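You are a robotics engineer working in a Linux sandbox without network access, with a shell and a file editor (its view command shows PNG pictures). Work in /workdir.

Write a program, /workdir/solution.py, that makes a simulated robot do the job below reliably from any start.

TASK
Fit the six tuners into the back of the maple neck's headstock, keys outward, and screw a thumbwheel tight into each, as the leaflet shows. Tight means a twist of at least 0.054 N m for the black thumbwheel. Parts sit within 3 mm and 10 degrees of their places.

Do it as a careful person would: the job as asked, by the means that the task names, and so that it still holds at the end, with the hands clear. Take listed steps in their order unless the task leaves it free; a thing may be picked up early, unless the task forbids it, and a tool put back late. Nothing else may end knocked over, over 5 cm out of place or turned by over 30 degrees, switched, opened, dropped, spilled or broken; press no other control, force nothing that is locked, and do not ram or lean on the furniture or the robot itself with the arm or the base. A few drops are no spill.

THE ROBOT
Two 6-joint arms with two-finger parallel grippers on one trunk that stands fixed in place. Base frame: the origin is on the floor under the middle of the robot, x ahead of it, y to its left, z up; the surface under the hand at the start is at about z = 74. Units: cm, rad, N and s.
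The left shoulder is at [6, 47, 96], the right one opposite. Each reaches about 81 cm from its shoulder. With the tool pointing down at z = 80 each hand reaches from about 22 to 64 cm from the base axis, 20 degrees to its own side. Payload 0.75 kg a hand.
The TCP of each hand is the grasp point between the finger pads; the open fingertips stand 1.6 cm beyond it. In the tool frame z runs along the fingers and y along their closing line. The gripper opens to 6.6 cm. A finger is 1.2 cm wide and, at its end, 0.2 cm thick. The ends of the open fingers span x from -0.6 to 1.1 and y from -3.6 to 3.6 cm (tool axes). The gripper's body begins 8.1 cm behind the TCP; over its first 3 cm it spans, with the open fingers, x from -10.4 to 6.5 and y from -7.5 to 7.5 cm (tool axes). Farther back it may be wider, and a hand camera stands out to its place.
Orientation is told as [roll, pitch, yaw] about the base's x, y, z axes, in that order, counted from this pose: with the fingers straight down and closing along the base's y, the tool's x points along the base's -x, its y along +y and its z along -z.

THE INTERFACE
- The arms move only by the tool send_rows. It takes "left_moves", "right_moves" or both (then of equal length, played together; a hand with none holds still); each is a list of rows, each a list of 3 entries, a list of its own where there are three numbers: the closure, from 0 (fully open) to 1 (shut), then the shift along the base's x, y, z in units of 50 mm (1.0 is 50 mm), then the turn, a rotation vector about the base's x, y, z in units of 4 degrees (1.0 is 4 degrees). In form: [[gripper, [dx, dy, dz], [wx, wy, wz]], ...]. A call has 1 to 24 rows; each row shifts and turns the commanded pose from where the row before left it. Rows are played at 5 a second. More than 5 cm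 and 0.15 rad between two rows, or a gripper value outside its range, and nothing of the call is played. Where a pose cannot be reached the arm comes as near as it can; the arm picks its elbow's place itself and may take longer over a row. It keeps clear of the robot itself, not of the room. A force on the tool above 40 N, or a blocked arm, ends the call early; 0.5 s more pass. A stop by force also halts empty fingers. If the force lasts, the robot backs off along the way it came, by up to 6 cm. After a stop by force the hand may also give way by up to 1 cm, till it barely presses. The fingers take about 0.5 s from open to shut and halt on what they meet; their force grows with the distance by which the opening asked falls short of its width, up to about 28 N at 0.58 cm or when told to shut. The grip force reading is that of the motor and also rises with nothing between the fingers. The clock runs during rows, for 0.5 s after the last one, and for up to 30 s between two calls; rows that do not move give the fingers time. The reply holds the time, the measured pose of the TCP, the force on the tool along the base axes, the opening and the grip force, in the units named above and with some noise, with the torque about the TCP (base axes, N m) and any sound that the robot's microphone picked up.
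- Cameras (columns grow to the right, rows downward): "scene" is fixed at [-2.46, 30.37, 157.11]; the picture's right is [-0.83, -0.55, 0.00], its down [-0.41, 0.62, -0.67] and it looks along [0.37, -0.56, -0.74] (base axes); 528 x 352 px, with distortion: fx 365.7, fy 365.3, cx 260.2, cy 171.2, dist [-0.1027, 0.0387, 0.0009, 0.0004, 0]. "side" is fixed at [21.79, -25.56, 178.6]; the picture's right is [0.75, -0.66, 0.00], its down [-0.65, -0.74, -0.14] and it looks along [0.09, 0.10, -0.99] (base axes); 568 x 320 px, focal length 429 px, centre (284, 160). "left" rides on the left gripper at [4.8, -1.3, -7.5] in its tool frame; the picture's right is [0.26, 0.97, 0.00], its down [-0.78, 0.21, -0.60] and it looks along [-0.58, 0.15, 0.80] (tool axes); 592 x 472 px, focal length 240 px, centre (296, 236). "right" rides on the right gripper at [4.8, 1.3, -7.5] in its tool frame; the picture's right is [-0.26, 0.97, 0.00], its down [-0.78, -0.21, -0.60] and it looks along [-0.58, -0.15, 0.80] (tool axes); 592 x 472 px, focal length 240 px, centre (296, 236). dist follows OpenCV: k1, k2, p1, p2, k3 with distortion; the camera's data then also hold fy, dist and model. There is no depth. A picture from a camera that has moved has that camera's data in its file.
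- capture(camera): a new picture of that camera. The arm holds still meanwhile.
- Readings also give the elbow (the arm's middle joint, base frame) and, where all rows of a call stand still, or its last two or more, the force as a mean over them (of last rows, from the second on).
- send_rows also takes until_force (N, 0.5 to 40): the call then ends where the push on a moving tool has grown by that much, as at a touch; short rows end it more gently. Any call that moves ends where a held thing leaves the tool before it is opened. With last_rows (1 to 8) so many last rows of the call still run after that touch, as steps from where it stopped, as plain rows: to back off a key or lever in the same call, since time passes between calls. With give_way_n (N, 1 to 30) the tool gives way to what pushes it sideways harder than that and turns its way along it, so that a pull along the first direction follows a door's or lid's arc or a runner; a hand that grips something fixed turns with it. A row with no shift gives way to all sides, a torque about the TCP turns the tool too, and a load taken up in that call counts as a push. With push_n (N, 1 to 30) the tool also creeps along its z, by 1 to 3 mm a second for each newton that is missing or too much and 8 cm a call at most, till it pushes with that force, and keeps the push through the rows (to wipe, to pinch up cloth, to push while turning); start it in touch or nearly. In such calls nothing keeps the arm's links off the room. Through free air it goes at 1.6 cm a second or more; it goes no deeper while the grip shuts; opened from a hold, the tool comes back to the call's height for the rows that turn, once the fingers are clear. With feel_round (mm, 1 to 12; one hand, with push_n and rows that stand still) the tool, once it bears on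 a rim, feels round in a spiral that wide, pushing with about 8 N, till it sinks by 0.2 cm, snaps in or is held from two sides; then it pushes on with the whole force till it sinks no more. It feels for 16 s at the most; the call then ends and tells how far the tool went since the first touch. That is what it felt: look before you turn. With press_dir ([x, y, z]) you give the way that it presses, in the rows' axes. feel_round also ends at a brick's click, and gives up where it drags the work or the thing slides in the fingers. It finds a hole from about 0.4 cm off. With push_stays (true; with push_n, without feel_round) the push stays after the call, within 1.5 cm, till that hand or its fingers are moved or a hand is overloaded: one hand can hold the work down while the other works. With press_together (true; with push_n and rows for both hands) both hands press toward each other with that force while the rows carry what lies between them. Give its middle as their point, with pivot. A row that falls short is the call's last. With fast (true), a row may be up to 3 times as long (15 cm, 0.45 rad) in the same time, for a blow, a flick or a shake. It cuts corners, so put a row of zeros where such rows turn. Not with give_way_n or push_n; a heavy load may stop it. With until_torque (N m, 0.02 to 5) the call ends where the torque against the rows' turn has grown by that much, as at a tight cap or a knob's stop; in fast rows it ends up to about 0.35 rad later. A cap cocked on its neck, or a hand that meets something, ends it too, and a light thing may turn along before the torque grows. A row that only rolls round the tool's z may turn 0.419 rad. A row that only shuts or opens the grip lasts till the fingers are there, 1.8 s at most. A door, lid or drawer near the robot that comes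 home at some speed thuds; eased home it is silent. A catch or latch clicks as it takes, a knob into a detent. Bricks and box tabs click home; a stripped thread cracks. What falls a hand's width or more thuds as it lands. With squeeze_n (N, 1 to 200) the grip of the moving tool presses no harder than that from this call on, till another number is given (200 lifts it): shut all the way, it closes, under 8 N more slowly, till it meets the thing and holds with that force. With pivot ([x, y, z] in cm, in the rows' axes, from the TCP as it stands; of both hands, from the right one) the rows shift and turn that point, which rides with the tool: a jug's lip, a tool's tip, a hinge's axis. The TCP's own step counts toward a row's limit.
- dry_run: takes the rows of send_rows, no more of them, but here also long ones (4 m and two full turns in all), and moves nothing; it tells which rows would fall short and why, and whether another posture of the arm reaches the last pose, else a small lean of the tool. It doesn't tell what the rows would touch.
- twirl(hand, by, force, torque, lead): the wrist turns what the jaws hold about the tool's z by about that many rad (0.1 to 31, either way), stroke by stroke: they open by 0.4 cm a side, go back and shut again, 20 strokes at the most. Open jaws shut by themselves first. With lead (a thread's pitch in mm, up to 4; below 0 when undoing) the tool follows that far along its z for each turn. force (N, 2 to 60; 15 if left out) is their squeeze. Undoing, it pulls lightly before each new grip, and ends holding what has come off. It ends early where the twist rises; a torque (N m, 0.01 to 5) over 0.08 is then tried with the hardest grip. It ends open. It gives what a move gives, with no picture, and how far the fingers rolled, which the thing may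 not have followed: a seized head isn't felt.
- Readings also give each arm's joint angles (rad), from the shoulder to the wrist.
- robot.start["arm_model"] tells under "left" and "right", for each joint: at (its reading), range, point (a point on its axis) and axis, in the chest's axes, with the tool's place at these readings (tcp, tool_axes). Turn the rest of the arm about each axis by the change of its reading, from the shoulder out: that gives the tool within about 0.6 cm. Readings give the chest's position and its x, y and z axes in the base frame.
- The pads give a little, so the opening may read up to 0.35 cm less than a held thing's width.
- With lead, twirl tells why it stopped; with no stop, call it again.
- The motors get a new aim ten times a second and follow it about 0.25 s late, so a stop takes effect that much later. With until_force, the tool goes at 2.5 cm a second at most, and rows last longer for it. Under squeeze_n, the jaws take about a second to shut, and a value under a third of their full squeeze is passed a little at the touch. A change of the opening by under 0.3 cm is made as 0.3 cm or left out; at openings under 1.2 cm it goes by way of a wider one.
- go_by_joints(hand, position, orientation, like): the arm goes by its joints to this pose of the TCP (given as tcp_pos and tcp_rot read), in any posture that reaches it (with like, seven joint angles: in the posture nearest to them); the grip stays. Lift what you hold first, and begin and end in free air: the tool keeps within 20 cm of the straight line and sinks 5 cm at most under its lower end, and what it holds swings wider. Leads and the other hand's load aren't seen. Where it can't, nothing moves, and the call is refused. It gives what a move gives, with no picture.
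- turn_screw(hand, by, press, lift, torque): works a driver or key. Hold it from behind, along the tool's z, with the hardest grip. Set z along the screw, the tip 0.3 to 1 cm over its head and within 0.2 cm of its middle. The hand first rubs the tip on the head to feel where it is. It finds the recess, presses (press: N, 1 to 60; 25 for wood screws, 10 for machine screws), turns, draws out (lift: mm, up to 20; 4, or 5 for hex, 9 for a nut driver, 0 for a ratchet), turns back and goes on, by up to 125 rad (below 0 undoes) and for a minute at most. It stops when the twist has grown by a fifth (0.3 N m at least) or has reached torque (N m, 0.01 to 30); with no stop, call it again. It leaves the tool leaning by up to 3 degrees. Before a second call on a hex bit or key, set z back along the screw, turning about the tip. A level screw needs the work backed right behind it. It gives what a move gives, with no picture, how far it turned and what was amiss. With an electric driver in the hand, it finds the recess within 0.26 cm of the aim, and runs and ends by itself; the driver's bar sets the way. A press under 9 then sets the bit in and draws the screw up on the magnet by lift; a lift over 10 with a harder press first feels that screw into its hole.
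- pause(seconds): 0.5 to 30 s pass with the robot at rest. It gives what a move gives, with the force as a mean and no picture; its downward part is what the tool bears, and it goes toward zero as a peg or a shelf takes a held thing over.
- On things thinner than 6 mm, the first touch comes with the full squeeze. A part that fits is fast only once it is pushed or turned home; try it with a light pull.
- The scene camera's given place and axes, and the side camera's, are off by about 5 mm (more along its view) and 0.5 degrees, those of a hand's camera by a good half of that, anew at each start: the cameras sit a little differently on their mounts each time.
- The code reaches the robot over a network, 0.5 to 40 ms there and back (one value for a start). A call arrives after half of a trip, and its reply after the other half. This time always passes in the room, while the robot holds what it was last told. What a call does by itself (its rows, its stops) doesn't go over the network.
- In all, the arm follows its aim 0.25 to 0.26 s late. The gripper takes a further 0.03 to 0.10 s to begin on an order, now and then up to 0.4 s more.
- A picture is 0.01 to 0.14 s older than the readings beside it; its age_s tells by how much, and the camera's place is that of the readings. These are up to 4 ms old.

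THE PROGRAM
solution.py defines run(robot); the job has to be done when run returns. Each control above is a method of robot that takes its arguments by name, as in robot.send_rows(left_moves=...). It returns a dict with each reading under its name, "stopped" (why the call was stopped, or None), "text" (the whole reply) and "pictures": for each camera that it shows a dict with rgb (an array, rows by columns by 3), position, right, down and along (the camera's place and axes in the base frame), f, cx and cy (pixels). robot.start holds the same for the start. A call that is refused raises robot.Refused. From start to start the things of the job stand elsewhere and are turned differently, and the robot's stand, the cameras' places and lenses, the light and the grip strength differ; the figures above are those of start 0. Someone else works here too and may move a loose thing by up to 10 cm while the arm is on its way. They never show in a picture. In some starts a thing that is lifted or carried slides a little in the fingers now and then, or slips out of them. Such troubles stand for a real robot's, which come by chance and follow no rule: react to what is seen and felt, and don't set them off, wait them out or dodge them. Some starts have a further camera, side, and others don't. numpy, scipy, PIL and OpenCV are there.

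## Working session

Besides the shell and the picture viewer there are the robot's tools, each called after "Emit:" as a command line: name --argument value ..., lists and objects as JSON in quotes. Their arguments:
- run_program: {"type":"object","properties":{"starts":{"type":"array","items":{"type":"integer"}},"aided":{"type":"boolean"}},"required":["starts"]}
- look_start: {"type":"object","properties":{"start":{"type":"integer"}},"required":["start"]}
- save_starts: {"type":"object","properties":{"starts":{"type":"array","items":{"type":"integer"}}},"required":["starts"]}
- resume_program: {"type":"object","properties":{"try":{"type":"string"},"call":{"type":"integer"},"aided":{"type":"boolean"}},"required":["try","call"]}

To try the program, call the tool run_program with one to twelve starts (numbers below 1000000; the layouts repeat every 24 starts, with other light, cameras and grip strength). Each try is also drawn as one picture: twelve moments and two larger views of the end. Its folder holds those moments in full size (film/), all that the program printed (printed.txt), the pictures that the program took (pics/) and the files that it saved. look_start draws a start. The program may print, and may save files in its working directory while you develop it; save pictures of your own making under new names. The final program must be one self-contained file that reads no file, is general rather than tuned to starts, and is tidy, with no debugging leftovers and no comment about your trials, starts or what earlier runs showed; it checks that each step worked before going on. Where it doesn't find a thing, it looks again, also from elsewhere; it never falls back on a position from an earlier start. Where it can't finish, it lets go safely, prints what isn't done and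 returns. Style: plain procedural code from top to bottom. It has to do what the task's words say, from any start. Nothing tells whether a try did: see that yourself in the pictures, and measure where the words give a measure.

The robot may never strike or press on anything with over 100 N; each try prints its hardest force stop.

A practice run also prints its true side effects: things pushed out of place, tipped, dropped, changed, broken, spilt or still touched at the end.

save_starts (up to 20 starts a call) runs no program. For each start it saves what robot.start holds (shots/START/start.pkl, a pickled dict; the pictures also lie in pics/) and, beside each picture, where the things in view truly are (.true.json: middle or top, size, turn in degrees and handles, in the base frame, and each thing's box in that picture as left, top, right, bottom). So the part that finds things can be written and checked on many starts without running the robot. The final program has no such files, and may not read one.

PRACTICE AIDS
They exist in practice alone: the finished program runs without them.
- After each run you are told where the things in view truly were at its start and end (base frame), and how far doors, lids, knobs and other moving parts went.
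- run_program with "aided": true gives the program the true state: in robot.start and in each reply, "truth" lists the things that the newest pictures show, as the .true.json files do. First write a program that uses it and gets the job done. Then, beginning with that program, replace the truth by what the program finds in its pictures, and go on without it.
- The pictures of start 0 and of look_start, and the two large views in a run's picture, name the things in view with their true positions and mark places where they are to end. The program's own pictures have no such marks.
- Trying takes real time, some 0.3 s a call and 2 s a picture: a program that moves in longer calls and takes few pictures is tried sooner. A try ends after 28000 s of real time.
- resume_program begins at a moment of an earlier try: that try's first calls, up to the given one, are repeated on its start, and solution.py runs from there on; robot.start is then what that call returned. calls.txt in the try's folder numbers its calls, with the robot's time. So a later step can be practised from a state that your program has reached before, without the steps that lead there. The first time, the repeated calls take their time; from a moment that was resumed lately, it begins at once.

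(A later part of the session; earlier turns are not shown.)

```bash
cd /workdir; cat src/a_*.py src/b_*.py src/c_*.py
```

```text
"""Fit six tuners into a guitar headstock and screw a thumbwheel tight into each.

The right arm does the work, leaning its hand where the headstock lies beyond its
upright reach. Everything is found with the right hand's camera. Lengths are in cm.
"""
from types import SimpleNamespace

import cv2
import numpy as np
from scipy import ndimage
from scipy.optimize import least_squares
from scipy.spatial.transform import Rotation

UP = np.array([0.0, 0.0, 1.0])
TOOL_DOWN = np.diag([-1.0, 1.0, -1.0])

# The arm: links, joint limits, and the lever from each joint to the fingertips.
ELBOW_OFFSET, UPPER_ARM, FOREARM, HAND = 5.955, 30.0, 30.0, 19.97
REACH = 60.2
JOINT_MIN = np.array([-2.9, -1.7, 0.1, -2.95, -1.75, -2.95])
JOINT_MAX = np.array([2.9, 1.22, 3.0, 2.95, 2.1, 2.95])
JOINT_LEVER = np.array([60, 60, 35, 12, 21, 3])

# The hand. Its poses are those of the pinch point, just inside the fingertips.
PINCH = np.array([0.3, 0.0, 1.2])
FULL_OPENING = 6.6
# Sections of a finger in the tool frame: z, least x, greatest x, thickness.
FINGER = np.array([[1.62, -0.19, 0.79, 0.4], [-0.9, -1.12, 1.3, 1.46], [-3.2, -2.0, 1.95, 2.0],
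                   [-4.4, -2.45, 3.0, 2.1], [-6.2, -2.8, 3.0, 2.1]])
# Grids of x, y and z that outline the rest: rail, camera (twice), rear bracket (twice) and motor.
HAND_BODY = (((-2.3, 2.5), np.linspace(-7.5, 7.5, 7), (-8.1,)), ((5.7,), (0.3, 2.3), (-7.4,)),
             ((6.5,), (0.3, 2.3), (-8.5,)), ((-10.4,), (-3, -1, 1, 3), (-9.8,)),
             ((-12,), (-3, -1, 1, 3), (-12.3,)), ((-4, 3.3), (-3, 0, 3), (-10.5, -14, -18)))

# The headstock, in its own frame: x across, y toward the tip, z up from its back.
TABLE_Z = 74.0
FACE_Z = TABLE_Z + 4.6
POST_HOLES = np.array([[2.7 * side, 4.0 * k, 0] for side in (1, -1) for k in (-1, 0, 1)])
PIN_HOLES = POST_HOLES + np.outer(np.sign(POST_HOLES[:, 0]), [0.8, 0, 0]) + [0, 1.05, 0]
ALL_HOLES = np.vstack([POST_HOLES, PIN_HOLES])
HOLE_RADII = np.repeat([0.493, 0.17], 6)
WALL_Y = -56
# Boxes in the same frame, as middle, half size and the level of the top: the table, the headstock,
# the neck, its cradle's board and two pairs of cheeks, the leaflet, the next bench's tools and the wall.
FIXTURES = (((0, 0), (99, 99), TABLE_Z), ((0, 0.8), (4.4, 8.8), FACE_Z), ((0, -33), (2.7, 25), FACE_Z + 0.3),
            ((0, -24), (4.4, 33), TABLE_Z + 1), ((0, -16.7), (4, 1.8), TABLE_Z + 3.8),
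            ((0, -53), (4.5, 3), TABLE_Z + 3.8), ((34, 0), (20, 60), 105), ((0, 39), (60, 20), FACE_Z + 1.5),
            ((0, WALL_Y - 20), (99, 20), 200))
STAND_X, STAND_Z = 19, 84.5

# The blocks that the parts come in: half length and width, and the level of the top.
BLOCKS = (((8.25, 4), TABLE_Z + 3.2), ((6.6, 4), TABLE_Z + 1.6))
KINDS = ["treble", "bass", "wheel"]
COUNTS = {"treble": 3, "bass": 3, "wheel": 6}
# The leaflet's order, far side first; on each side the hole farthest from the arm comes first.
ORDER = (2, 1, 0, 5, 4, 3)

# Heights of a thumbwheel's middle over its tuner's seat: the stem entered, and screwed home.
WHEEL_ENTERED, WHEEL_HOME = 1.7, 1.4
# Its thread is three turns long; fingers that turn on past the stop slip at over twice the twist asked for.
NEAR_STOP, PAST_STOP = 2.4, 3.7

# Choosing grips: the most lean in degrees, how much wider than a part the fingers open.
MOST_LEAN = 67
TAKE_GAP, RELEASE_GAP, STROKE_GAP = 1.2, 0.7, 1.1
STOPOVER_COST = 3
PUSH_LENGTH = 5
PRESS_SLANT = 0.25
MOST_SETBACKS = 14
SQUEEZE = {"treble": 200, "bass": 200, "wheel": 18}

# Views of one place, as swing from the arm's own heading, lean and distance.
CALIBRATION_VIEWS = ((0, 0, 13), (-40, 20, 13), (-42, 45, 14), (0, 45, 14), (45, 45, 14), (40, 15, 14), (0, 25, 20))
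CLOSE_VIEWS = ((42, 25, 13), (0, -5, 13), (-42, 25, 13))


# ---------------------------------------------------------------- geometry

def turn(vector):
    return cv2.Rodrigues(np.asarray(vector, float))[0]


def turn_vector(rot):
    return Rotation.from_matrix(rot).as_rotvec()


def about_y(angle):
    return turn([0, angle, 0])


def about_z(angle):
    return turn([0, 0, angle])


def unit(vectors):
    return vectors / np.linalg.norm(vectors, axis=-1, keepdims=True)


def leaning(heading, lean, flipped=False):
    """Tool axes that lean toward a heading (degrees), the camera underneath unless flipped."""
    rot = about_z(np.radians(heading)) @ about_y(-np.radians(lean)) @ TOOL_DOWN
    return rot @ about_z(np.pi) if flipped else rot


def finger_sections(opening):
    """The corners of both fingers, section by section, about the pinch point."""
    return np.array([[[[x, side * (opening / 2 + y), z] for x, y in ((a, 0), (a, thick), (b, thick), (b, 0))]
                      for z, a, b, thick in FINGER] for side in (-1, 1)]) - PINCH


def hand_points():
    """Points on the shut hand about the pinch point, and which way along y each goes as it opens."""
    sections = finger_sections(0)
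    rings = [sections[:, k] + share * (sections[:, k + 1] - sections[:, k])
             for k, count in enumerate((6, 3, 1, 1)) for share in np.arange(count) / count]
    fingers = np.concatenate(rings, 1)
    body = np.array([[x, y, z] for xs, ys, zs in HAND_BODY for x in xs for y in ys for z in zs]) - PINCH
    return np.vstack([*fingers, body]), np.repeat([-1, 1, 0], [fingers.shape[1]] * 2 + [len(body)])


HAND_POINTS, HAND_SIDES = hand_points()


# ---------------------------------------------------------------- the arm

def forward(arm, q):
    """The pinch point, the tool axes and the Jacobian at these joint angles."""
    rot, point = np.eye(3), arm.shoulder
    axes, points = [], []
    links = ([0, 0, 0], [ELBOW_OFFSET, 0, UPPER_ARM], [0, 0, FOREARM], [0, 0, 0], [0, 0, HAND], PINCH)
    for angle, axis, link in zip(q, (2, 1, 1, 2, 1, 2), links):
        axes.append(rot[:, axis])
        points.append(point)
        rot = rot @ (about_z(angle) if axis == 2 else about_y(angle))
        point = point + rot @ link
    return point, rot, np.vstack([np.cross(axes, point - np.array(points)).T, np.transpose(axes)])


def inverse(arm, point, rot, roll=0.0):
    """The joint angles for one pose or many, and the distance from shoulder to wrist.

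    The elbow is up; of the wrist's two ways, it takes that with the forearm's roll nearer the given one.
    """
    wrist = point - rot @ (PINCH + HAND * UP) - arm.shoulder
    span, upper = np.linalg.norm(wrist, axis=-1), np.hypot(ELBOW_OFFSET, UPPER_ARM)
    crook = np.arctan2(ELBOW_OFFSET, UPPER_ARM)
    bend = np.arccos(np.clip((span ** 2 - upper ** 2 - FOREARM ** 2) / (2 * upper * FOREARM), -1, 1))
    rise = np.arctan2(FOREARM * np.sin(bend), upper + FOREARM * np.cos(bend))
    swing, pitch = np.arctan2(wrist[..., 1], wrist[..., 0]), np.arccos(wrist[..., 2] / span) - rise + bend
    forearm = Rotation.from_euler("ZY", np.stack([swing, pitch], -1).reshape(-1, 2)).as_matrix()
    m = np.swapaxes(forearm.reshape(rot.shape), -1, -2) @ rot
    way = np.where(m[..., 0, 2] * np.cos(roll) + m[..., 1, 2] * np.sin(roll) < 0, -1, 1)
    q = [swing, pitch - bend - crook, bend + crook, np.arctan2(way * m[..., 1, 2], way * m[..., 0, 2]),
         way * np.arccos(np.clip(m[..., 2, 2], -1, 1)), np.arctan2(way * m[..., 2, 1], -way * m[..., 2, 0])]
    return np.stack(q, -1), span


def joint_path(arm, poses, roll):
    """The joint readings at which the hand truly has these poses, one after the other."""
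    path = []
    for point, rot in poses:
        q = inverse(arm, point, rot, roll)[0]
        path.append(q - arm.joint_error)
        roll = q[3]
    return path


def room(arm, point, rot):
    """Roughly how many cm a pose lies within the arm's reach and its joints' limits, and off a straight wrist."""
    q, span = inverse(arm, point, rot)
    spare = np.minimum(q - arm.joint_error - JOINT_MIN, JOINT_MAX - q + arm.joint_error) * [20, 15, 20, 10, 10, 10]
    return np.min([REACH - span, spare.min(-1), 12 * (np.abs(q[..., 4]) - 0.08)], axis=0)


def note_reading(arm, reading):
    rot = Rotation.from_euler("xyz", reading["right_tcp_rot"]).as_matrix() @ TOOL_DOWN
    arm.reading = reading
    arm.q = inverse(arm, reading["right_tcp_pos"] + rot @ PINCH, rot, reading["right_joint angles"][4])[0]
    arm.point, arm.rot, arm.jacobian = forward(arm, arm.q + arm.joint_error)
    arm.opening = reading["right_gripper_width"]


def tcp_pose(arm, q):
    point, rot, _ = forward(arm, q)
    return point - rot @ PINCH, rot


def softness(q):
    """Where each joint's aim lies from the joint at rest, and how far from there it starts to follow."""
    out = ELBOW_OFFSET * np.cos(q[1]) + UPPER_ARM * np.sin(q[1]) + FOREARM * np.sin(q[1] + q[2])
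    return np.array([0, 2 - 0.56 * out, -6, 0, -1.5, 0]) / 1000, np.array([2.2, 5 + 0.32 * out, 3, 2, 2.5, 2.5]) / 1000


def go_by_joints(arm, q):
    """Go to nearby joint angles in free air. This sets the commanded pose afresh, which rows only ever shift."""
    aim = q + softness(q)[0]
    position, rot = tcp_pose(arm, aim)
    orientation = Rotation.from_matrix(rot @ TOOL_DOWN).as_euler("xyz")
    try:
        note_reading(arm, arm.robot.go_by_joints(hand="right", position=position.tolist(), orientation=orientation.tolist(),
                                                 like=np.insert(aim, 2, 0).tolist()))
    except arm.robot.Refused:
        return False
    arm.aim, arm.way, arm.doubt = aim, np.zeros(6), 0
    return True


def play(arm, aims, opening=None, **options):
    """Send joint aims as rows, with one opening or one for each. False if the robot stopped."""
    if opening is None:
        opening = arm.asked_opening
    position, rot = tcp_pose(arm, arm.aim)
    rows = []
    for aim, width in zip(aims, np.broadcast_to(opening, len(aims))):
        next_position, next_rot = tcp_pose(arm, aim)
        shift, spin = next_position - position, turn_vector(next_rot @ rot.T)
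        count = int(max(np.linalg.norm(shift) / 4.9, np.linalg.norm(spin) / 0.147)) + 1
        row = [float(1 - width / FULL_OPENING), (shift / count / 5).tolist(),
               (spin / count / np.radians(4)).tolist()]
        rows += [row] * count
        position, rot = next_position, next_rot
    arm.asked_opening = width
    for first in range(0, len(rows), 24):
        try:
            note_reading(arm, arm.robot.send_rows(right_moves=rows[first:first + 24], **options))
        except arm.robot.Refused:
            arm.doubt = 1
            return False
        arm.doubt += 0.025
        if arm.reading["stopped"] or "commanded pose" in arm.reading["text"]:
            arm.aim, arm.way, arm.doubt = arm.q, np.zeros(6), 1
            return False
    arm.aim = inverse(arm, position + rot @ PINCH, rot, arm.q[3])[0]
    if np.linalg.norm(tcp_pose(arm, arm.q)[0] - position) > 4:
        arm.doubt = 1
        return False
    return True


def led(arm, path):
    """Aims that take up each joint's friction, lead it along a path, and then ease the shoulder."""
    aims, last, lead = [], arm.q, arm.aim - arm.q
    for q in path:
        sag, play_ = softness(q)
        moving = np.clip(np.abs(q - last) / 0.002, 0, 1)
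        arm.way = np.where(moving > 0.5, np.sign(q - last), arm.way)
        before, lead = lead, lead + moving * (sag + play_ * np.sign(q - last) - lead)
        aims += [last + lead] * int(abs(lead[1] - before[1]) > 0.01 > abs(q[1] - last[1]) / 4) + [q + lead]
        last = q
    eased = aims[-1].copy()
    eased[1] = last[1] + sag[1]
    return aims + [aims[-1], eased]


def straight(arm, point, rot, step):
    spin = turn_vector(rot @ arm.rot.T)
    count = int(max(np.linalg.norm(point - arm.point) / step, np.linalg.norm(spin) / 0.12)) + 1
    return joint_path(arm, [(arm.point + share * (point - arm.point), turn(share * spin) @ arm.rot)
                            for share in np.arange(1, count + 1) / count], arm.q[3])


def glide(arm, point, rot=None, step=0.5):
    """A short straight move."""
    return play(arm, led(arm, straight(arm, point, arm.rot if rot is None else rot, step)))


def travel(arm, point, rot, opening=None):
    """Go to a pose by way of the free air above the parts. False if the arm didn't get there."""
    floor = FACE_Z + (3.8 if arm.held is None else 7)
    if arm.doubt >= 1:
        if arm.point[2] < floor - 0.5:
            glide(arm, np.r_[arm.point[:2], floor + 0.5], step=1.5)
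        go_by_joints(arm, arm.q)
    begin, end = (np.r_[p[:2], max(p[2], floor)] for p in (arm.point, point))
    path = straight(arm, begin, arm.rot, 1.5) if begin[2] > arm.point[2] else []
    kept = len(path)
    descent = joint_path(arm, [(p, rot) for p in np.linspace(point, end, int(np.ceil((end - point)[2] / 1.5)) + 1)], 0)
    first, last = path[-1] if path else arm.q, descent[-1]
    count = int(np.max(np.abs(last - first) / [0.07, 0.08, 0.14, 0.2, 0.13, 0.2])) + 2
    crossing = first[4] * last[4] < 0
    for share in np.arange(1, count + 1) / count:
        q = first + share * (last - first)
        here, axes, _ = forward(arm, q + arm.joint_error)
        dip = max(floor - here[2], FACE_Z + 3 - here[2] - (HAND_POINTS @ axes[2]).min(), 0)
        q = q - [0, dip / 45 * (share < 1), 0, 0, 0, 0]
        if not crossing or q[4] * np.sign(first[4]) > 0.08:
            path.append(q)
        elif q[4] * np.sign(last[4]) > 0.08 or share == 1:
            if (path and not play(arm, led(arm, path))) or not go_by_joints(arm, q):
                return False
            path, kept, crossing = [q], 0, False
    aims = led(arm, path + descent[-2::-1])
    openings = [arm.asked_opening if k <= kept or opening is None else opening for k in range(len(aims))]
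    return play(arm, aims, openings) and np.linalg.norm(point - arm.point) < 1.5


def nudge(arm, point, rot):
    """A fine step. The shoulder has the most friction, so it rests where the others can do the work."""
    weight = np.array([1, 1, 1, 3, 3, 3])
    jacobian = arm.jacobian * weight[:, None] * [1, 0, 1, 1, 1, 1]
    error = np.r_[point - arm.point, turn_vector(rot @ arm.rot.T)] * weight
    step = np.linalg.solve(jacobian.T @ jacobian + 0.3 * np.eye(6), jacobian.T @ error)
    if np.linalg.norm(error - jacobian @ step) > 0.08:
        return glide(arm, point, rot)
    sag, play_ = softness(arm.q)
    way = np.sign(step) * (np.abs(step) * JOINT_LEVER > 0.02)
    lead = arm.aim - arm.q + play_ * (way - arm.way) * np.abs(way) * 0.75
    lead[1] = arm.aim[1] - arm.q[1]
    arm.way = np.where(way == 0, arm.way, way)
    return play(arm, [arm.q + lead + 0.9 * step * np.abs(way)] * 2)


def settle(arm, point, rot, across=0.08, upright=0.15):
    """Nudge until the hand is within these distances of a place. False if the robot stopped."""
    for _ in range(8):
        error = point - arm.point
        if np.linalg.norm(error[:2]) < across and abs(error[2]) < upright:
            break
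        if not nudge(arm, point, rot):
            return False
    return True


def move_to(arm, point, rot, across=0.08, upright=0.15):
    """Glide to a pose and settle there. False if something is in the way."""
    return (glide(arm, point, rot) and np.linalg.norm(point - arm.point) < 1
            and settle(arm, point, rot, across, upright) and np.linalg.norm(point - arm.point) < 0.35 + upright)


def rise(arm, height):
    return glide(arm, arm.point + height * UP, step=0.7)


def relax(arm):
    """Stop pressing, so that the hand stays where it is when it opens."""
    arm.way = np.zeros(6)
    return play(arm, [arm.q + softness(arm.q)[0]] * 2)


def grip(arm, opening, **options):
    return play(arm, [arm.aim] * 2, opening, **options)


def take_arm(robot):
    """Park the left hand out of the way and take charge of the right arm."""
    start = robot.start
    shoulder = np.add(start["arm_model"]["right"]["point"][1], np.round(start["chest position"], 1))
    arm = SimpleNamespace(robot=robot, shoulder=shoulder, joint_error=np.zeros(6), way=np.zeros(6),
                          asked_opening=FULL_OPENING, doubt=1, held=None, wall=-np.inf)
    note_reading(arm, start)
    arm.aim = arm.q
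    picture = start["pictures"]["right"]
    arm.given_mount = ((picture["position"] - arm.point) @ arm.rot, arm.rot.T @ camera_axes(picture))
    arm.mount = arm.given_mount
    shift = (np.array([28, 30, 108]) - start["left_tcp_pos"]) / 5
    count = int(np.linalg.norm(shift) / 0.9) + 1
    robot.send_rows(left_moves=[[0, (shift / count).tolist(), [0, 0, 0]]] * count)
    return arm


# ---------------------------------------------------------------- the hand's camera

def camera_axes(picture):
    axes = np.transpose([picture["right"], picture["down"], picture["along"]])
    return Rotation.from_matrix(axes).as_matrix()


def place_view(arm, view):
    """Work out where the camera was, and which pixels the fingers leave free."""
    view.point, view.rot, _ = forward(arm, view.q + arm.joint_error)
    view.position, view.axes = view.point + view.rot @ arm.mount[0], view.rot @ arm.mount[1]
    free = np.zeros(view.rgb.shape[:2], np.uint8)
    free[:360] = 1
    sections = finger_sections(view.opening)
    for piece in np.concatenate([sections[:, :-1], sections[:, 1:]], 2).reshape(-1, 8, 3):
        pixels = project(view, view.point + piece @ view.rot.T)
        cv2.fillConvexPoly(free, cv2.convexHull(np.int32(pixels.round())), 0)
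    view.free = np.float32(cv2.erode(free, np.ones((5, 5), np.uint8), borderValue=0))


def snap(arm):
    picture = arm.robot.capture(camera="right")["pictures"]["right"]
    rot = camera_axes(picture) @ arm.given_mount[1].T
    rgb = cv2.GaussianBlur(picture["rgb"].astype(np.float32), (0, 0), 0.6)
    view = SimpleNamespace(
        rgb=rgb, tone=np.log(rgb + 25), corners=None, focal=picture["f"], opening=arm.opening,
        centre=np.array([picture["cx"], picture["cy"]]) - 0.5,
        q=inverse(arm, picture["position"] - rot @ arm.given_mount[0], rot, arm.q[3])[0])
    place_view(arm, view)
    return view


def project(view, points):
    local = (points - view.position) @ view.axes
    return local[..., :2] / np.maximum(local[..., 2:], 0.1) * view.focal + view.centre


def on_level(view, pixels, z):
    """Where the rays through pixels meet the level z."""
    flat = (np.asarray(pixels) - view.centre) / view.focal
    rays = np.concatenate([flat, np.ones(flat.shape[:-1] + (1,))], -1) @ view.axes.T
    return view.position + rays * (z - view.position[2]) / np.minimum(rays[..., 2:], -1e-3)


def sample(image, pixels):
    """The image's values at pixels, interpolated."""
    flat = np.float32(pixels).reshape(-1, pixels.shape[-2], 2)
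    values = cv2.remap(image, flat, None, cv2.INTER_LINEAR, borderMode=cv2.BORDER_REPLICATE)
    return values.reshape(pixels.shape[:-1] + image.shape[2:])


def bearing(arm, point):
    return np.degrees(np.arctan2(*(point - arm.shoulder)[1::-1]))


def viewing_pose(arm, target, distance, heading, lean):
    """The least leaning pose in reach that shows a target in the picture's free upper half."""
    for more in range(0, 80, 4):
        rot = leaning(heading, min(lean + more, 48))
        ray = rot @ arm.mount[1] @ unit(np.array([0, -0.45, 1]))
        point = target - rot @ arm.mount[0] - ray * (distance + max(lean + more - 48, 0) / 2)
        point = point + ray * max(FACE_Z + 3.8 - point[2], 0) / ray[2]
        if room(arm, point, rot) > 0:
            break
    return point, rot


def look_at(arm, target, distance, swing=0, lean=-5):
    """Take a picture of a place, from a heading that differs by swing from the arm's own."""
    for less in range(0, 90, 10):
        point, rot = viewing_pose(arm, target, distance, bearing(arm, target) + swing - less, lean)
        if point[1] + (HAND_POINTS @ rot[1]).min() > arm.wall + 2:
            break
    travel(arm, point, rot, FULL_OPENING)
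    return snap(arm)


def finger_edges(opening):
    """Points on the fingers' outlines in the tool frame, and the edges' directions there."""
    near = np.array([0.768, opening / 2 + 0.009, 1.612]) - PINCH
    far = np.array([-0.173, opening / 2 + 0.009, 1.623]) - PINCH
    outer = near + [0, 0.38, 0]
    edges = ((far, near, 8), (far + [-1.274, 0.36, -3.5], far, 16), (outer, outer + [0.51, 1.06, -2.5], 16))
    points, ways = [], []
    for side in (-1, 1):
        for a, b, count in edges:
            points.append((a + (b - a) * np.linspace(0.12, 0.88, count)[:, None]) * [1, side, 1])
            ways.append(np.tile((b - a) * [side, 1, side], (count, 1)))
    return np.vstack(points), np.vstack(ways)


def rising_edges(gray, pixels, normals, reach):
    """How far along each normal the steepest step from dark to light lies, and its strength."""
    steps = np.arange(-reach - 1.5, reach + 1.51, 0.25)
    values = sample(gray, pixels[:, None] + steps[:, None] * normals[:, None])
    slope = ndimage.gaussian_filter1d(values, 2, axis=1, order=1)
    rows, best = np.arange(len(pixels)), slope[:, 6:-6].argmax(1) + 6
    a, b, c = (slope[rows, best + k] for k in (-1, 0, 1))
    offset = steps[best] + 0.25 * np.clip(0.5 * (a - c) / np.minimum(a - 2 * b + c, -1e-6), -1, 1)
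    return offset, b / (values[rows, best] + 10)


def calibrate_mount(arm, views):
    """Find where the camera truly sits from the outlines of the fingers."""
    mount, axes = arm.mount
    for reach in (14, 8, 4, 2, 2):
        seen = []
        for view in views:
            eye = SimpleNamespace(position=mount, axes=axes, focal=view.focal, centre=view.centre)
            points, ways = finger_edges(view.opening)
            pixels = project(eye, points)
            normals = unit(project(eye, points + 0.01 * ways) - pixels)[:, ::-1] * [1, -1]
            offset, strength = rising_edges(view.rgb.mean(2), pixels, normals, reach)
            good = strength > 0.012
            seen.append((points[good], (pixels + offset[:, None] * normals)[good], normals[good]))
        points, pixels, normals = (np.vstack(part) for part in zip(*seen))

        def misfit(position):
            eye.position = position
            return np.r_[((project(eye, points) - pixels) * normals).sum(1), position - arm.given_mount[0]]

        mount = least_squares(misfit, mount, loss="soft_l1", f_scale=0.4).x
    arm.mount = arm.finger_mount = (mount, axes)


# ---------------------------------------------------------------- the headstock

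def hole_rims(view):
    """The rims of the dark round holes in light wood, as rings of pixels."""
    red = np.ascontiguousarray(view.rgb[..., 0])
    around = cv2.morphologyEx(red, cv2.MORPH_CLOSE, np.ones((45, 45), np.uint8))
    angles = np.linspace(0, 2 * np.pi, 24, endpoint=False)
    circle, steps = np.c_[np.cos(angles), np.sin(angles)], np.arange(-2.5, 3.6, 0.25)
    rims = []
    for share in (0.45, 0.6, 0.72):
        count, labels, stats, middles = cv2.connectedComponentsWithStats(np.uint8(red < share * around))
        for k in range(1, count):
            x, y, w, h, area = stats[k]
            if not 4 <= area <= 2500 or min(x, y, red.shape[1] - x - w, red.shape[0] - y - h) < 3:
                continue
            if any(np.linalg.norm(middles[k] - rim.mean(0)) < 3 + 0.3 * area ** 0.5 for rim in rims):
                continue
            spread = np.cov(np.nonzero(labels[y:y + h, x:x + w].T == k)) + np.eye(2) / 12
            variance, axes = np.linalg.eigh(spread)
            radii = 2 * np.sqrt(variance)
            if area < 0.85 * np.pi * radii.prod() or radii[0] < 0.25 * radii[1]:
                continue
            ring, normals = middles[k] + (circle * radii) @ axes.T, unit((circle / radii) @ axes.T)
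            colours = sample(view.rgb, ring[:, None] + steps[:, None] * normals[:, None])
            r, g, b = colours[:, -1].T
            if np.mean((r > 1.15 * g) & (r > 1.5 * b)) < 0.9:
                continue
            rim = []
            for pixel, normal, values in zip(ring, normals, colours[..., 0]):
                half = (values.min() + values[-3:].mean()) / 2
                dark = np.nonzero(values < half)[0]
                if len(dark) and dark[-1] < len(steps) - 1:
                    j = dark[-1]
                    rim.append(pixel + normal * np.interp(half, values[j:j + 2], steps[j:j + 2]))
            if len(rim) > 20:
                rims.append(np.array(rim))
    return rims


def circle_through(points):
    """Middle and radius of the level circle nearest to points."""
    flat = points[:, :2]
    a, b, c = np.linalg.lstsq(np.c_[2 * flat, np.ones(len(flat))], (flat ** 2).sum(1), rcond=None)[0]
    return np.array([a, b, np.sqrt(max(c + a * a + b * b, 0))])


def camera_over_headstock(view):
    """The camera's pose in the headstock's frame, from its pattern of holes; None if not seen."""
    rims = hole_rims(view)
    if len(rims) < 7:
        return None
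    circles = np.array([circle_through(on_level(view, rim, FACE_Z)) for rim in rims])
    alike = np.abs(circles[:, 2:] / HOLE_RADII - 1) < 0.4
    guesses = []
    for yaw in np.radians(np.arange(-24, 25, 6)):
        pattern = (ALL_HOLES @ about_z(yaw).T)[:, :2]
        for k, j in zip(*np.nonzero(alike[:, :6])):
            origin = circles[k, :2] - pattern[j]
            gaps = np.linalg.norm(circles[:, None, :2] - origin - pattern, axis=2) + 9 * ~alike
            guesses.append((np.minimum(gaps.min(0), 1).sum(), yaw, origin, gaps))
    if not guesses:
        return None
    _, yaw, origin, gaps = min(guesses, key=lambda guess: guess[0])
    pairs = [(rims[gaps[:, j].argmin()], j) for j in range(12) if gaps[:, j].min() < 1]
    if len(pairs) < 7 or sum(j < 6 for _, j in pairs) < 5:
        return None
    position, axes = (view.position - np.r_[origin, FACE_Z]) @ about_z(yaw), about_z(-yaw) @ view.axes
    eye = SimpleNamespace(focal=view.focal, centre=view.centre)

    def misfit(change):
        eye.position, eye.axes = position + change[:3], turn(change[3:]) @ axes
        return np.ravel([(circle_through(on_level(eye, rim, 0)) - np.r_[ALL_HOLES[j, :2], HOLE_RADII[j]])
                         * [1, 1, 0.3] * view.focal / np.linalg.norm(ALL_HOLES[j] - position) for rim, j in pairs])

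    fit = least_squares(misfit, np.zeros(6), loss="soft_l1", f_scale=0.2)
    return (eye.position, eye.axes) if np.std(misfit(fit.x)) < 0.25 else None


def calibrate(arm, sightings):
    """Fit the joints' errors and the camera's tilt so that all sightings of the headstock agree.

    Returns the headstock's pose.
    """
    mount, axes = arm.finger_mount

    def misfit(x):
        errors = [x[:6] / 0.05, x[6:9] / 0.005, x[9:12] / 0.03, x[14:] / 0.01]
        for view, (position, rot) in sightings:
            point, tool, _ = forward(arm, view.q + x[:6])
            tool = tool @ turn(x[6:9])
            seen = np.r_[x[12:14], FACE_Z] + about_z(x[14]) @ position
            errors += [(point + tool @ (mount + x[9:12]) - seen) / 0.05,
                       turn_vector(tool @ axes @ (about_z(x[14]) @ rot).T) / 0.003]
        return np.concatenate(errors)

    view, (position, _) = sightings[0]
    guess = np.r_[np.zeros(12), (view.position - position)[:2], 0]
    x = least_squares(misfit, guess, loss="soft_l1", f_scale=2).x
    arm.joint_error = x[:6]
    arm.mount = (turn(x[6:9]) @ (mount + x[9:12]), turn(x[6:9]) @ axes)
    arm.wall = x[13] + WALL_Y
    note_reading(arm, arm.reading)
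    return SimpleNamespace(point=np.r_[x[12:14], FACE_Z], rot=about_z(x[14]))
```

```bash
cd /workdir; cat src/d_*.py src/e_*.py
```

```text
# ---------------------------------------------------------------- the parts' shapes

def cone(*rings, middle=(0, 0)):
    """Corner points of a round piece along z, from pairs of radius and height."""
    angles = np.linspace(0, 2 * np.pi, 24, endpoint=False)
    return np.vstack([np.c_[middle[0] + r * np.cos(angles), middle[1] + r * np.sin(angles), np.full(24, z)]
                      for r, z in rings])


def rounded_box(low, high, radius):
    ways = np.array([way for way in np.ndindex(5, 5, 5) if way != (2, 2, 2)]) - 2.0
    ways = ways[(ways != 0).all(1) | (np.abs(ways).max(1) == 2)]
    corners = [np.where(ways + tie > 0, np.subtract(high, radius), np.add(low, radius))
               for tie in np.array(list(np.ndindex(2, 2, 2))) - 0.5]
    return np.unique(np.vstack([corner + radius * unit(ways) for corner in corners]), axis=0)


def tuner_pieces(side):
    """Key, drum, gear box, collar, shaft, bushing, post and pin. The origin is the middle of the
    face that rests on the wood; z points to the dome, and y to the key on the treble side."""
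    pieces = [rounded_box([-1.84, 2.3, 0.13], [-0.02, 3.9, 0.83], 0.32),
              cone((0.94, 0), (0.94, 1.02), (0.37, 1.4)),
              rounded_box([-1.32, -0.72, 0], [-0.6, 1.45, 0.92], 0.1),
              cone((0.37, 1.45), (0.37, 1.7), middle=(-0.93, 0.48))[:, [0, 2, 1]],
              cone((0.19, 1.7), (0.19, 2.3), middle=(-0.93, 0.48))[:, [0, 2, 1]],
              cone((0.47, 0), (0.47, -0.87)),
              cone((0.26, 0), (0.26, -2.55)),
              cone((0.12, 0), (0.12, -0.37), middle=(-1.03, 0.82))]
    return [piece * [1, side, 1] for piece in pieces]


PIECES = {"treble": tuner_pieces(1), "bass": tuner_pieces(-1),
          "wheel": [cone((0.93, 0.14), (0.93, 0.75), (0.85, 0.8)), cone((0.19, 0.14), (0.19, -0.8))]}
# The directions of their own that point upward when parts lie loose.
TUNER_RESTS = [(0.987, 0.163, 0), (0.92, 0.115, 0.39), (-0.965, -0.26, 0), (-0.93, -0.28, 0.25),
               (0.07, -0.13, -0.99), (0.5, 0.045, -0.865), (-0.49, -0.21, -0.84), (0.35, 0.935, 0),
               (0, -0.63, 0.78)]
# Height and tilt of a tuner that hangs in a hole on its pin or its bushing.
TUNER_HUNG = [(0.55, 0.3), (0.9, 0)]
RESTS = {"treble": TUNER_RESTS, "bass": TUNER_RESTS, "wheel": [(0, 0, 1), (1, 0, 0), (0.76, 0, 0.65), (0, 0, -1)]}
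STOPOVER_RESTS = {"treble": TUNER_RESTS[0:3:2], "bass": TUNER_RESTS[0:3:2], "wheel": RESTS["wheel"][1:3]}


def new_part(kind, point, rot, sunk=False, score=0.0):
    """A part at a pose; a sunk one has its post or stem hidden in a hole."""
    return SimpleNamespace(kind=kind, point=np.array(point, float), rot=rot, sunk=sunk, score=score, hole=None)


def shown_pieces(part):
    return PIECES[part.kind][:(1 if part.kind == "wheel" else 5) if part.sunk else None]


def middle_of(part):
    return part.point + part.rot @ [0, 0, 0.45]


def resting(kind, up, level):
    """A part that lies on a level with this direction of its own upward."""
    up = unit(np.multiply(up, [1, -1 if kind == "bass" else 1, 1.0]))
    rot = Rotation.align_vectors([UP], [up])[0].as_matrix()
    return new_part(kind, [0, 0, level - (np.vstack(PIECES[kind]) @ up).min()], rot)


def across(along):
    """Two axes square to a direction, and that direction, as columns."""
    along = unit(along)
    right = unit(np.cross(along, np.eye(3)[np.abs(along).argmin()]))
    return np.transpose([right, np.cross(along, right), along])


def outline(pieces, eye, spacing):
    """Points on the outline of convex pieces as seen from an eye, and their outward normals."""
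    axes = across(-eye)

    def flat(points):
        local = (points - eye) @ axes
        return local[:, :2] / local[:, 2:] * np.linalg.norm(eye)

    hulls, points, normals, owners = [], [], [], []
    for k, piece in enumerate(pieces):
        corners = piece[cv2.convexHull(np.float32(flat(piece)), returnPoints=False)[:, 0]]
        corners = np.vstack([corners, corners[:1]])
        hulls.append(flat(corners))
        lengths = np.r_[0, np.cumsum(np.linalg.norm(np.diff(hulls[k], axis=0), axis=1))]
        marks = np.arange(spacing / 2, lengths[-1], spacing)
        edge = np.searchsorted(lengths, marks) - 1
        ways = corners[edge + 1] - corners[edge]
        points.append(corners[edge] + ways * ((marks - lengths[edge]) / np.diff(lengths)[edge])[:, None])
        normals.append(unit(np.cross(ways, points[k] - eye)))
        owners += [k] * len(marks)
    points, normals, owners = np.vstack(points), np.vstack(normals), np.array(owners)
    beside, free = flat(points + 0.12 * normals), np.ones(len(points), bool)
    for k, hull in enumerate(hulls):
        ways, gaps = np.diff(hull, axis=0), beside[:, None] - hull[:-1]
        free &= (owners == k) | (ways[:, 0] * gaps[..., 1] < ways[:, 1] * gaps[..., 0]).any(1)
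    return points[free], normals[free]


# ---------------------------------------------------------------- finding parts in pictures

EYES = Rotation.random(400, random_state=0).apply(UP)
OUTLINES = {}


def rough_outlines(part):
    """Outlines of 48 points each, as seen from all of the directions in EYES."""
    if (part.kind, part.sunk) not in OUTLINES:
        rings = [np.hstack(outline(shown_pieces(part), 20 * eye, 0.08)) for eye in EYES]
        OUTLINES[part.kind, part.sunk] = np.array(
            [ring[np.linspace(0, len(ring) - 1, 48).astype(int)] for ring in rings])
    return OUTLINES[part.kind, part.sunk]


def sees(view, points):
    near = np.linalg.norm(points - view.position, axis=-1) < 36
    return near & (sample(view.free, project(view, points)) > 0.9)


def edge_patch(view, middle):
    """For 16 directions, where near a place an edge has a calm background beyond it; 10 px a cm."""
    axes = across(middle - view.position)
    grid = np.dstack(np.meshgrid(*2 * [np.arange(-140, 140) / 20 + 0.025]))
    pixels = project(view, middle + grid @ axes[:, :2].T)
    tone = cv2.resize(sample(view.tone, pixels), (140, 140), interpolation=cv2.INTER_AREA)
    free = sample(view.free, pixels[::2, ::2]) > 0.9
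    dx, dy = cv2.Sobel(tone, -1, 1, 0) / 8, cv2.Sobel(tone, -1, 0, 1) / 8
    xx, xy, yy = (dx * dx).sum(2), (dx * dy).sum(2), (dy * dy).sum(2)
    busy = cv2.blur(np.sqrt(xx + yy), (3, 3))
    maps = []
    for angle in np.arange(16) * np.pi / 8:
        c, s = float(np.cos(angle)), float(np.sin(angle))
        square = np.maximum(c * c * xx + 2 * c * s * xy + s * s * yy, 0)
        beyond = cv2.warpAffine(busy, np.array([[1, 0, -3.5 * c], [0, 1, -3.5 * s]]), (140, 140), borderValue=1)
        edge = np.sqrt(square) / (np.sqrt(square) + 0.07 + 1.5 * beyond) * (square / (xx + yy + 1e-9)) ** 4
        edge = cv2.GaussianBlur(cv2.dilate(edge * free, np.ones((3, 3), np.uint8)), (0, 0), 0.8)
        maps.append(np.where(free, edge, 0.25))
    return axes, np.float32(maps)


def search(views, spot, guesses, span):
    """Slide and turn each guess about a spot to where it fits roughly best; the best come first."""
    steps = np.arange(-span, span + 0.01, 0.25)
    shifts = np.array([[x, y, 0] for x in steps for y in steps])
    patches = [(view, *edge_patch(view, spot)) for view in views]
    found = []
    for guess in guesses:
        round_part = guess.kind == "wheel" and abs(guess.rot[2, 2]) > 0.99
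        rots = np.array([about_z(yaw) @ guess.rot for yaw in np.radians(np.arange(1 if round_part else 36) * 10)])
        origins = np.c_[spot[:2] - (rots @ [0, 0, 0.45])[:, :2], np.full(len(rots), guess.point[2])]
        score = 0
        for view, axes, maps in patches:
            rings = rough_outlines(guess)[((view.position - spot) @ rots @ EYES.T).argmax(1)]
            local = (rings[..., :3] @ rots.transpose(0, 2, 1) + origins[:, None] - view.position) @ axes
            normals = rings[..., 3:] @ rots.transpose(0, 2, 1) @ axes
            pixels = local[..., :2] / local[..., 2:] * np.linalg.norm(spot - view.position) * 10 + 69.5
            way = np.round(np.arctan2(normals[..., 1], normals[..., 0]) * 8 / np.pi) % 16
            index = (way * 140 * 140 + pixels.round() @ [1, 140]).astype(np.int32)
            moves = ((shifts @ axes[:, :2] * 10).round() @ [1, 140]).astype(np.int32)
            score = score + maps.take(index[..., None] + moves, mode="clip").mean(1) / len(views)
        k, j = np.unravel_index(score.argmax(), score.shape)
        found.append(new_part(guess.kind, origins[k] + shifts[j], rots[k], guess.sunk, score[k, j]))
    return sorted(found, key=lambda part: -part.score)


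def nearest_edges(view, points, normals, reach):
    """How far along each normal a likely outline lies within reach, how likely it is, and if it shows."""
    slant = np.linalg.norm(project(view, points + 0.01 * normals) - project(view, points), axis=1) / 0.01 + 1e-3
    count = int(reach * np.median(slant) / 0.5) + 2
    steps = np.arange(-count - 4, count + 10) * 0.5 / slant[:, None]
    line = project(view, points[:, None] + steps[..., None] * normals[:, None])
    steep = 2 * np.linalg.norm(ndimage.gaussian_filter1d(sample(view.tone, line), 1, axis=1, order=1), axis=2)
    beyond = np.roll(ndimage.uniform_filter1d(steep, 5, axis=1), -7, axis=1)
    likely = steep / (steep + 0.04 + 1.5 * beyond) * (steep == ndimage.maximum_filter1d(steep, 5, axis=1))
    near = (likely * np.exp(-(steps / (reach + 0.5 / slant[:, None])) ** 2))[:, 4:-9]
    rows, best = np.arange(len(points)), near.argmax(1) + 4
    a, b, c = (steep[rows, best + k] for k in (-1, 0, 1))
    offset = steps[rows, best] + np.clip(0.5 * (a - c) / np.minimum(a - 2 * b + c, -1e-6), -1, 1) * 0.5 / slant
    return offset, likely[rows, best], (sample(view.free, line[:, count + 2:count + 9:3]) > 0.9).all(1)


def fit_part(part, views, slack=(0.5, 0.5, 0.2, 0.1, 0.1, 0.2), axes=np.eye(3)):
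    """Move a part till its outline lies on the views' edges.

    Slack is how far it may shift along and turn about the axes. The score is the share
    of the outline that edges bear out, less something for the slack used.
    """
    point, rot, change = part.point, part.rot, np.zeros(6)
    hold = (0.15 / np.array(slack)) ** 2
    for reach in (0.35, 0.25, 0.18, 0.12, 0.1):
        rows, offsets, weights = [], [], []
        for view in views:
            points, normals = outline(shown_pieces(part), (view.position - point) @ rot,
                                      0.1 if part.kind == "wheel" else 0.14)
            points, normals = points @ rot.T, normals @ rot.T
            offset, likely, shows = nearest_edges(view, point + points, normals, reach)
            rows.append(np.c_[normals @ axes, np.cross(points, normals) @ axes][shows])
            offsets.append(offset[shows])
            weights.append(np.clip((likely[shows] - 0.2) / 0.35, 0, 1))
        rows, offsets, weights = np.vstack(rows), np.concatenate(offsets), np.concatenate(weights)
        step = np.zeros(6)
        for _ in range(4):
            weight = weights / (1 + ((offsets - rows @ step) / (0.5 * reach)) ** 2) ** 2
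            step = np.linalg.solve(rows.T * weight @ rows + np.diag(hold), rows.T * weight @ offsets - hold * change)
        point, rot, change = point + axes @ step[:3], turn(axes @ step[3:]) @ rot, change + step
    score = (weights * np.exp(-((offsets - rows @ step) / 0.1) ** 2)).sum() / max(len(weights), 20)
    return new_part(part.kind, point, rot, part.sunk, score - 0.02 * np.linalg.norm(change / slack))


def cornerness(view):
    if view.corners is None:
        gray = view.tone.mean(2)
        dx, dy = cv2.Sobel(gray, -1, 1, 0) / 8, cv2.Sobel(gray, -1, 0, 1) / 8
        a, b, c = (cv2.GaussianBlur(product, (0, 0), 4) for product in (dx * dx, dx * dy, dy * dy))
        view.corners = np.sqrt(np.maximum((a + c) / 2 - np.hypot((a - c) / 2, b), 0))
    return view.corners


def mean_over(views, images, points):
    """The mean of the views' images at points, and the number of views that see each."""
    seen = np.array([sees(view, points) for view in views])
    values = np.array([sample(image, project(view, points)) for view, image in zip(views, images)])
    return (values * seen).sum(0) / np.maximum(seen.sum(0), 1), seen.sum(0)


def busy_spots(views, points):
    """Those of a grid of points at which all views show fine detail, and how much."""
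    mean, count = mean_over(views, [np.log(cornerness(view) + 0.005) for view in views], points)
    detail = ndimage.gaussian_filter(np.exp(mean) * (count > 1), 1.5)
    peaks = (detail == ndimage.maximum_filter(detail, 7)) & (detail > 0.018)
    return list(zip(points[peaks], detail[peaks]))


def woodiness(view):
    """1 where a pixel has the warm colour of wood, -1 where it has the mat's green, else nearly 0."""
    red, green, blue = np.log(view.rgb + 8).transpose(2, 0, 1)
    mat = (green - red > 0.15) & (view.free > 0)
    wood = red - blue > 0.5 + (np.median((red - blue)[mat]) if mat.any() else 0)
    return np.float32(np.where(wood, 1, np.where(mat, -1, -0.3)))


# ---------------------------------------------------------------- the bench

def prism(middle, top, half=(0, 0), yaw=0.0, radius=0.0):
    """An upright obstacle: a rectangle, widened by a radius, up to a height."""
    return np.array([middle[0], middle[1], yaw, half[0], half[1], radius, top])


def beside(prisms, points):
    """The level distances from points (..., 3) to the prisms' sides, as (..., prisms)."""
    x, y, yaw, half_x, half_y, radius, _ = np.float32(prisms).T
    dx, dy = points[..., :1] - x, points[..., 1:2] - y
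    u = np.abs(dx * np.cos(yaw) + dy * np.sin(yaw)) - half_x
    v = np.abs(dy * np.cos(yaw) - dx * np.sin(yaw)) - half_y
    return np.hypot(np.maximum(u, 0), np.maximum(v, 0)) + np.minimum(np.maximum(u, v), 0) - radius


def bench_grid(head, z):
    x, y = np.meshgrid(np.arange(-29.5, 11, 0.25), np.arange(-58, 21, 0.25), indexing="ij")
    return np.dstack([x + head.point[0], y + head.point[1], np.full(x.shape, z)])


def fixed_prisms(head):
    """What stands fixed round the headstock, and the robot's stand."""
    yaw = turn_vector(head.rot)[2]
    return [prism(head.point + head.rot @ [x, y, 0], top, half, yaw)
            for (x, y), half, top in FIXTURES] + [prism((0, 0), STAND_Z, (STAND_X, 99))]


def match_block(points, votes, half):
    """The place and yaw at which a rectangle matches a grid of votes best."""
    cells = np.dstack(np.meshgrid(*2 * [np.arange(-11, 11.1, 0.25)], indexing="ij"))
    options = []
    for yaw in np.radians(np.arange(0, 180, 2)):
        gap = beside([prism((0, 0), 0, half, yaw)], cells)[..., 0]
        pattern = np.clip(-gap / 0.2, -1, 1) * np.clip(2 - np.abs(gap) * 1.5, 0.2 * (gap < 0), 1)
        match = cv2.filter2D(np.float32(votes), -1, pattern / np.abs(pattern).sum(), borderType=cv2.BORDER_CONSTANT)
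        middle = points.reshape(-1, 3)[match.argmax()]
        options.append((match.max(), prism(middle, middle[2], half, yaw)))
    return max(options, key=lambda option: option[0])


def find_blocks(views, head):
    """The two wooden blocks that the parts came in, as prisms."""
    images, options = [woodiness(view) for view in views], []
    grids = [bench_grid(head, top) for _, top in BLOCKS]
    votes = [mean_over(views, images, points)[0] for points in grids]
    for order in ((0, 1), (1, 0)):
        total, blocks = 0, []
        for k in order:
            free = beside(blocks + fixed_prisms(head)[1:], grids[k]).min(-1) > 0.5
            match, block = match_block(grids[k], votes[k] * free, BLOCKS[k][0])
            total, blocks = total + match, blocks + [block] * int(match > 0.3)
        options.append((total, blocks))
    return max(options, key=lambda option: option[0])[1]


def guesses_on(level, kinds):
    """The ways in which parts can lie on a level, or stand in a hole there."""
    guesses = [resting(kind, up, level) for kind in kinds for up in RESTS[kind]]
    if level > TABLE_Z:
        guesses += [new_part(kind, [0, 0, level], np.eye(3), sunk=True) for kind in kinds]
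        guesses += [new_part(kind, [0, 0, level + height], turn([tilt * (1 if kind == "bass" else -1), 0, 0]), True)
                    for kind in kinds if kind != "wheel" for height, tilt in TUNER_HUNG]
    return guesses


def belief(part):
    """A fit's score, weighed: chrome outlines score lower, and wheels mostly stand upright."""
    return part.score + (0.12 if part.kind != "wheel" else 0.04 * (part.rot[2, 2] > 0.95))


def identify(views, spot, guesses, span=1.25):
    """The guess that the views bear out best near a spot."""
    views = sorted((view for view in views if sees(view, spot[None])[0]),
                   key=lambda view: np.linalg.norm(view.position - spot))[:4]
    if len(views) < 2:
        return new_part("wheel", spot, np.eye(3))
    rough = search(views, spot, guesses, span)
    tried = [part for part in rough if part.kind == "wheel"][:5] + [part for part in rough if part.kind != "wheel"][:5]
    return max((fit_part(part, views) for part in tried if part.score > 0.25), key=belief, default=rough[0])


def part_prisms(part):
    prisms = []
    for piece in shown_pieces(part):
        points = part.point + piece @ part.rot.T
        middle, size, angle = cv2.minAreaRect(np.float32(points[:, :2]))
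        radius = min(size) * (0.2 if len(piece) > 100 else 0.45)
        prisms.append(prism(middle, points[:, 2].max(), np.divide(size, 2) - radius, np.radians(angle), radius))
    return prisms


def overlap(part, other):
    middles = np.array([part.point + part.rot @ piece.mean(0) for piece in shown_pieces(part)[:2]])
    return beside(part_prisms(other), middles).min() < 0.35


def find_parts(views, bench):
    """The tuners and thumbwheels, not yet known, that the views show on the mat, the blocks and the headstock."""
    fixed, known, found = fixed_prisms(bench.head), bench.loose + fitted_parts(bench), []
    taken = fixed[2:] + [one for part in known for one in part_prisms(part)]
    kinds = [kind for kind in KINDS if still_loose(bench, kind)]
    for support in fixed[:2] + bench.blocks:
        for spot, detail in busy_spots(views, bench_grid(bench.head, support[-1] + 1)):
            level = level_under(bench, spot, 0.5 if support[-1] > TABLE_Z else 0.2)
            if kinds and level == support[-1] and beside([support], spot) < 0.5 and beside(taken, spot).min() > 0.3:
                found.append(identify(views, spot, guesses_on(level, kinds if detail > 0.05 else ["wheel"])))
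    parts = []
    for part in sorted(found, key=belief, reverse=True):
        if belief(part) > 0.56 and not any(overlap(part, other) for other in parts + known):
            parts.append(part)
    return parts


def note_parts(views, bench):
    """Add what the views show to the loose parts, and forget doubtful ones beyond the number that there are."""
    parts, bench.loose = sorted(bench.loose + find_parts(views, bench), key=belief, reverse=True), []
    for kind in KINDS:
        count = still_loose(bench, kind)
        bench.loose += [part for k, part in enumerate(part for part in parts if part.kind == kind)
                        if k < count or (count and belief(part) > 0.7)]


def still_loose(bench, kind):
    return COUNTS[kind] - sum(part.kind == kind for part in fitted_parts(bench))


def level_under(bench, point, margin=0):
    """The top of what a part would rest on there."""
    supports = np.array(fixed_prisms(bench.head)[:2] + bench.blocks)
    return supports[beside(supports, point) < margin, -1].max()


def fitted_parts(bench):
    return [part for part in bench.tuners + bench.wheels if part is not None]


def obstacles(bench, *but):
    parts = [part for part in bench.loose + fitted_parts(bench) if not any(part is other for other in but)]
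    return np.array(fixed_prisms(bench.head) + bench.blocks + [one for part in parts for one in part_prisms(part)])
```

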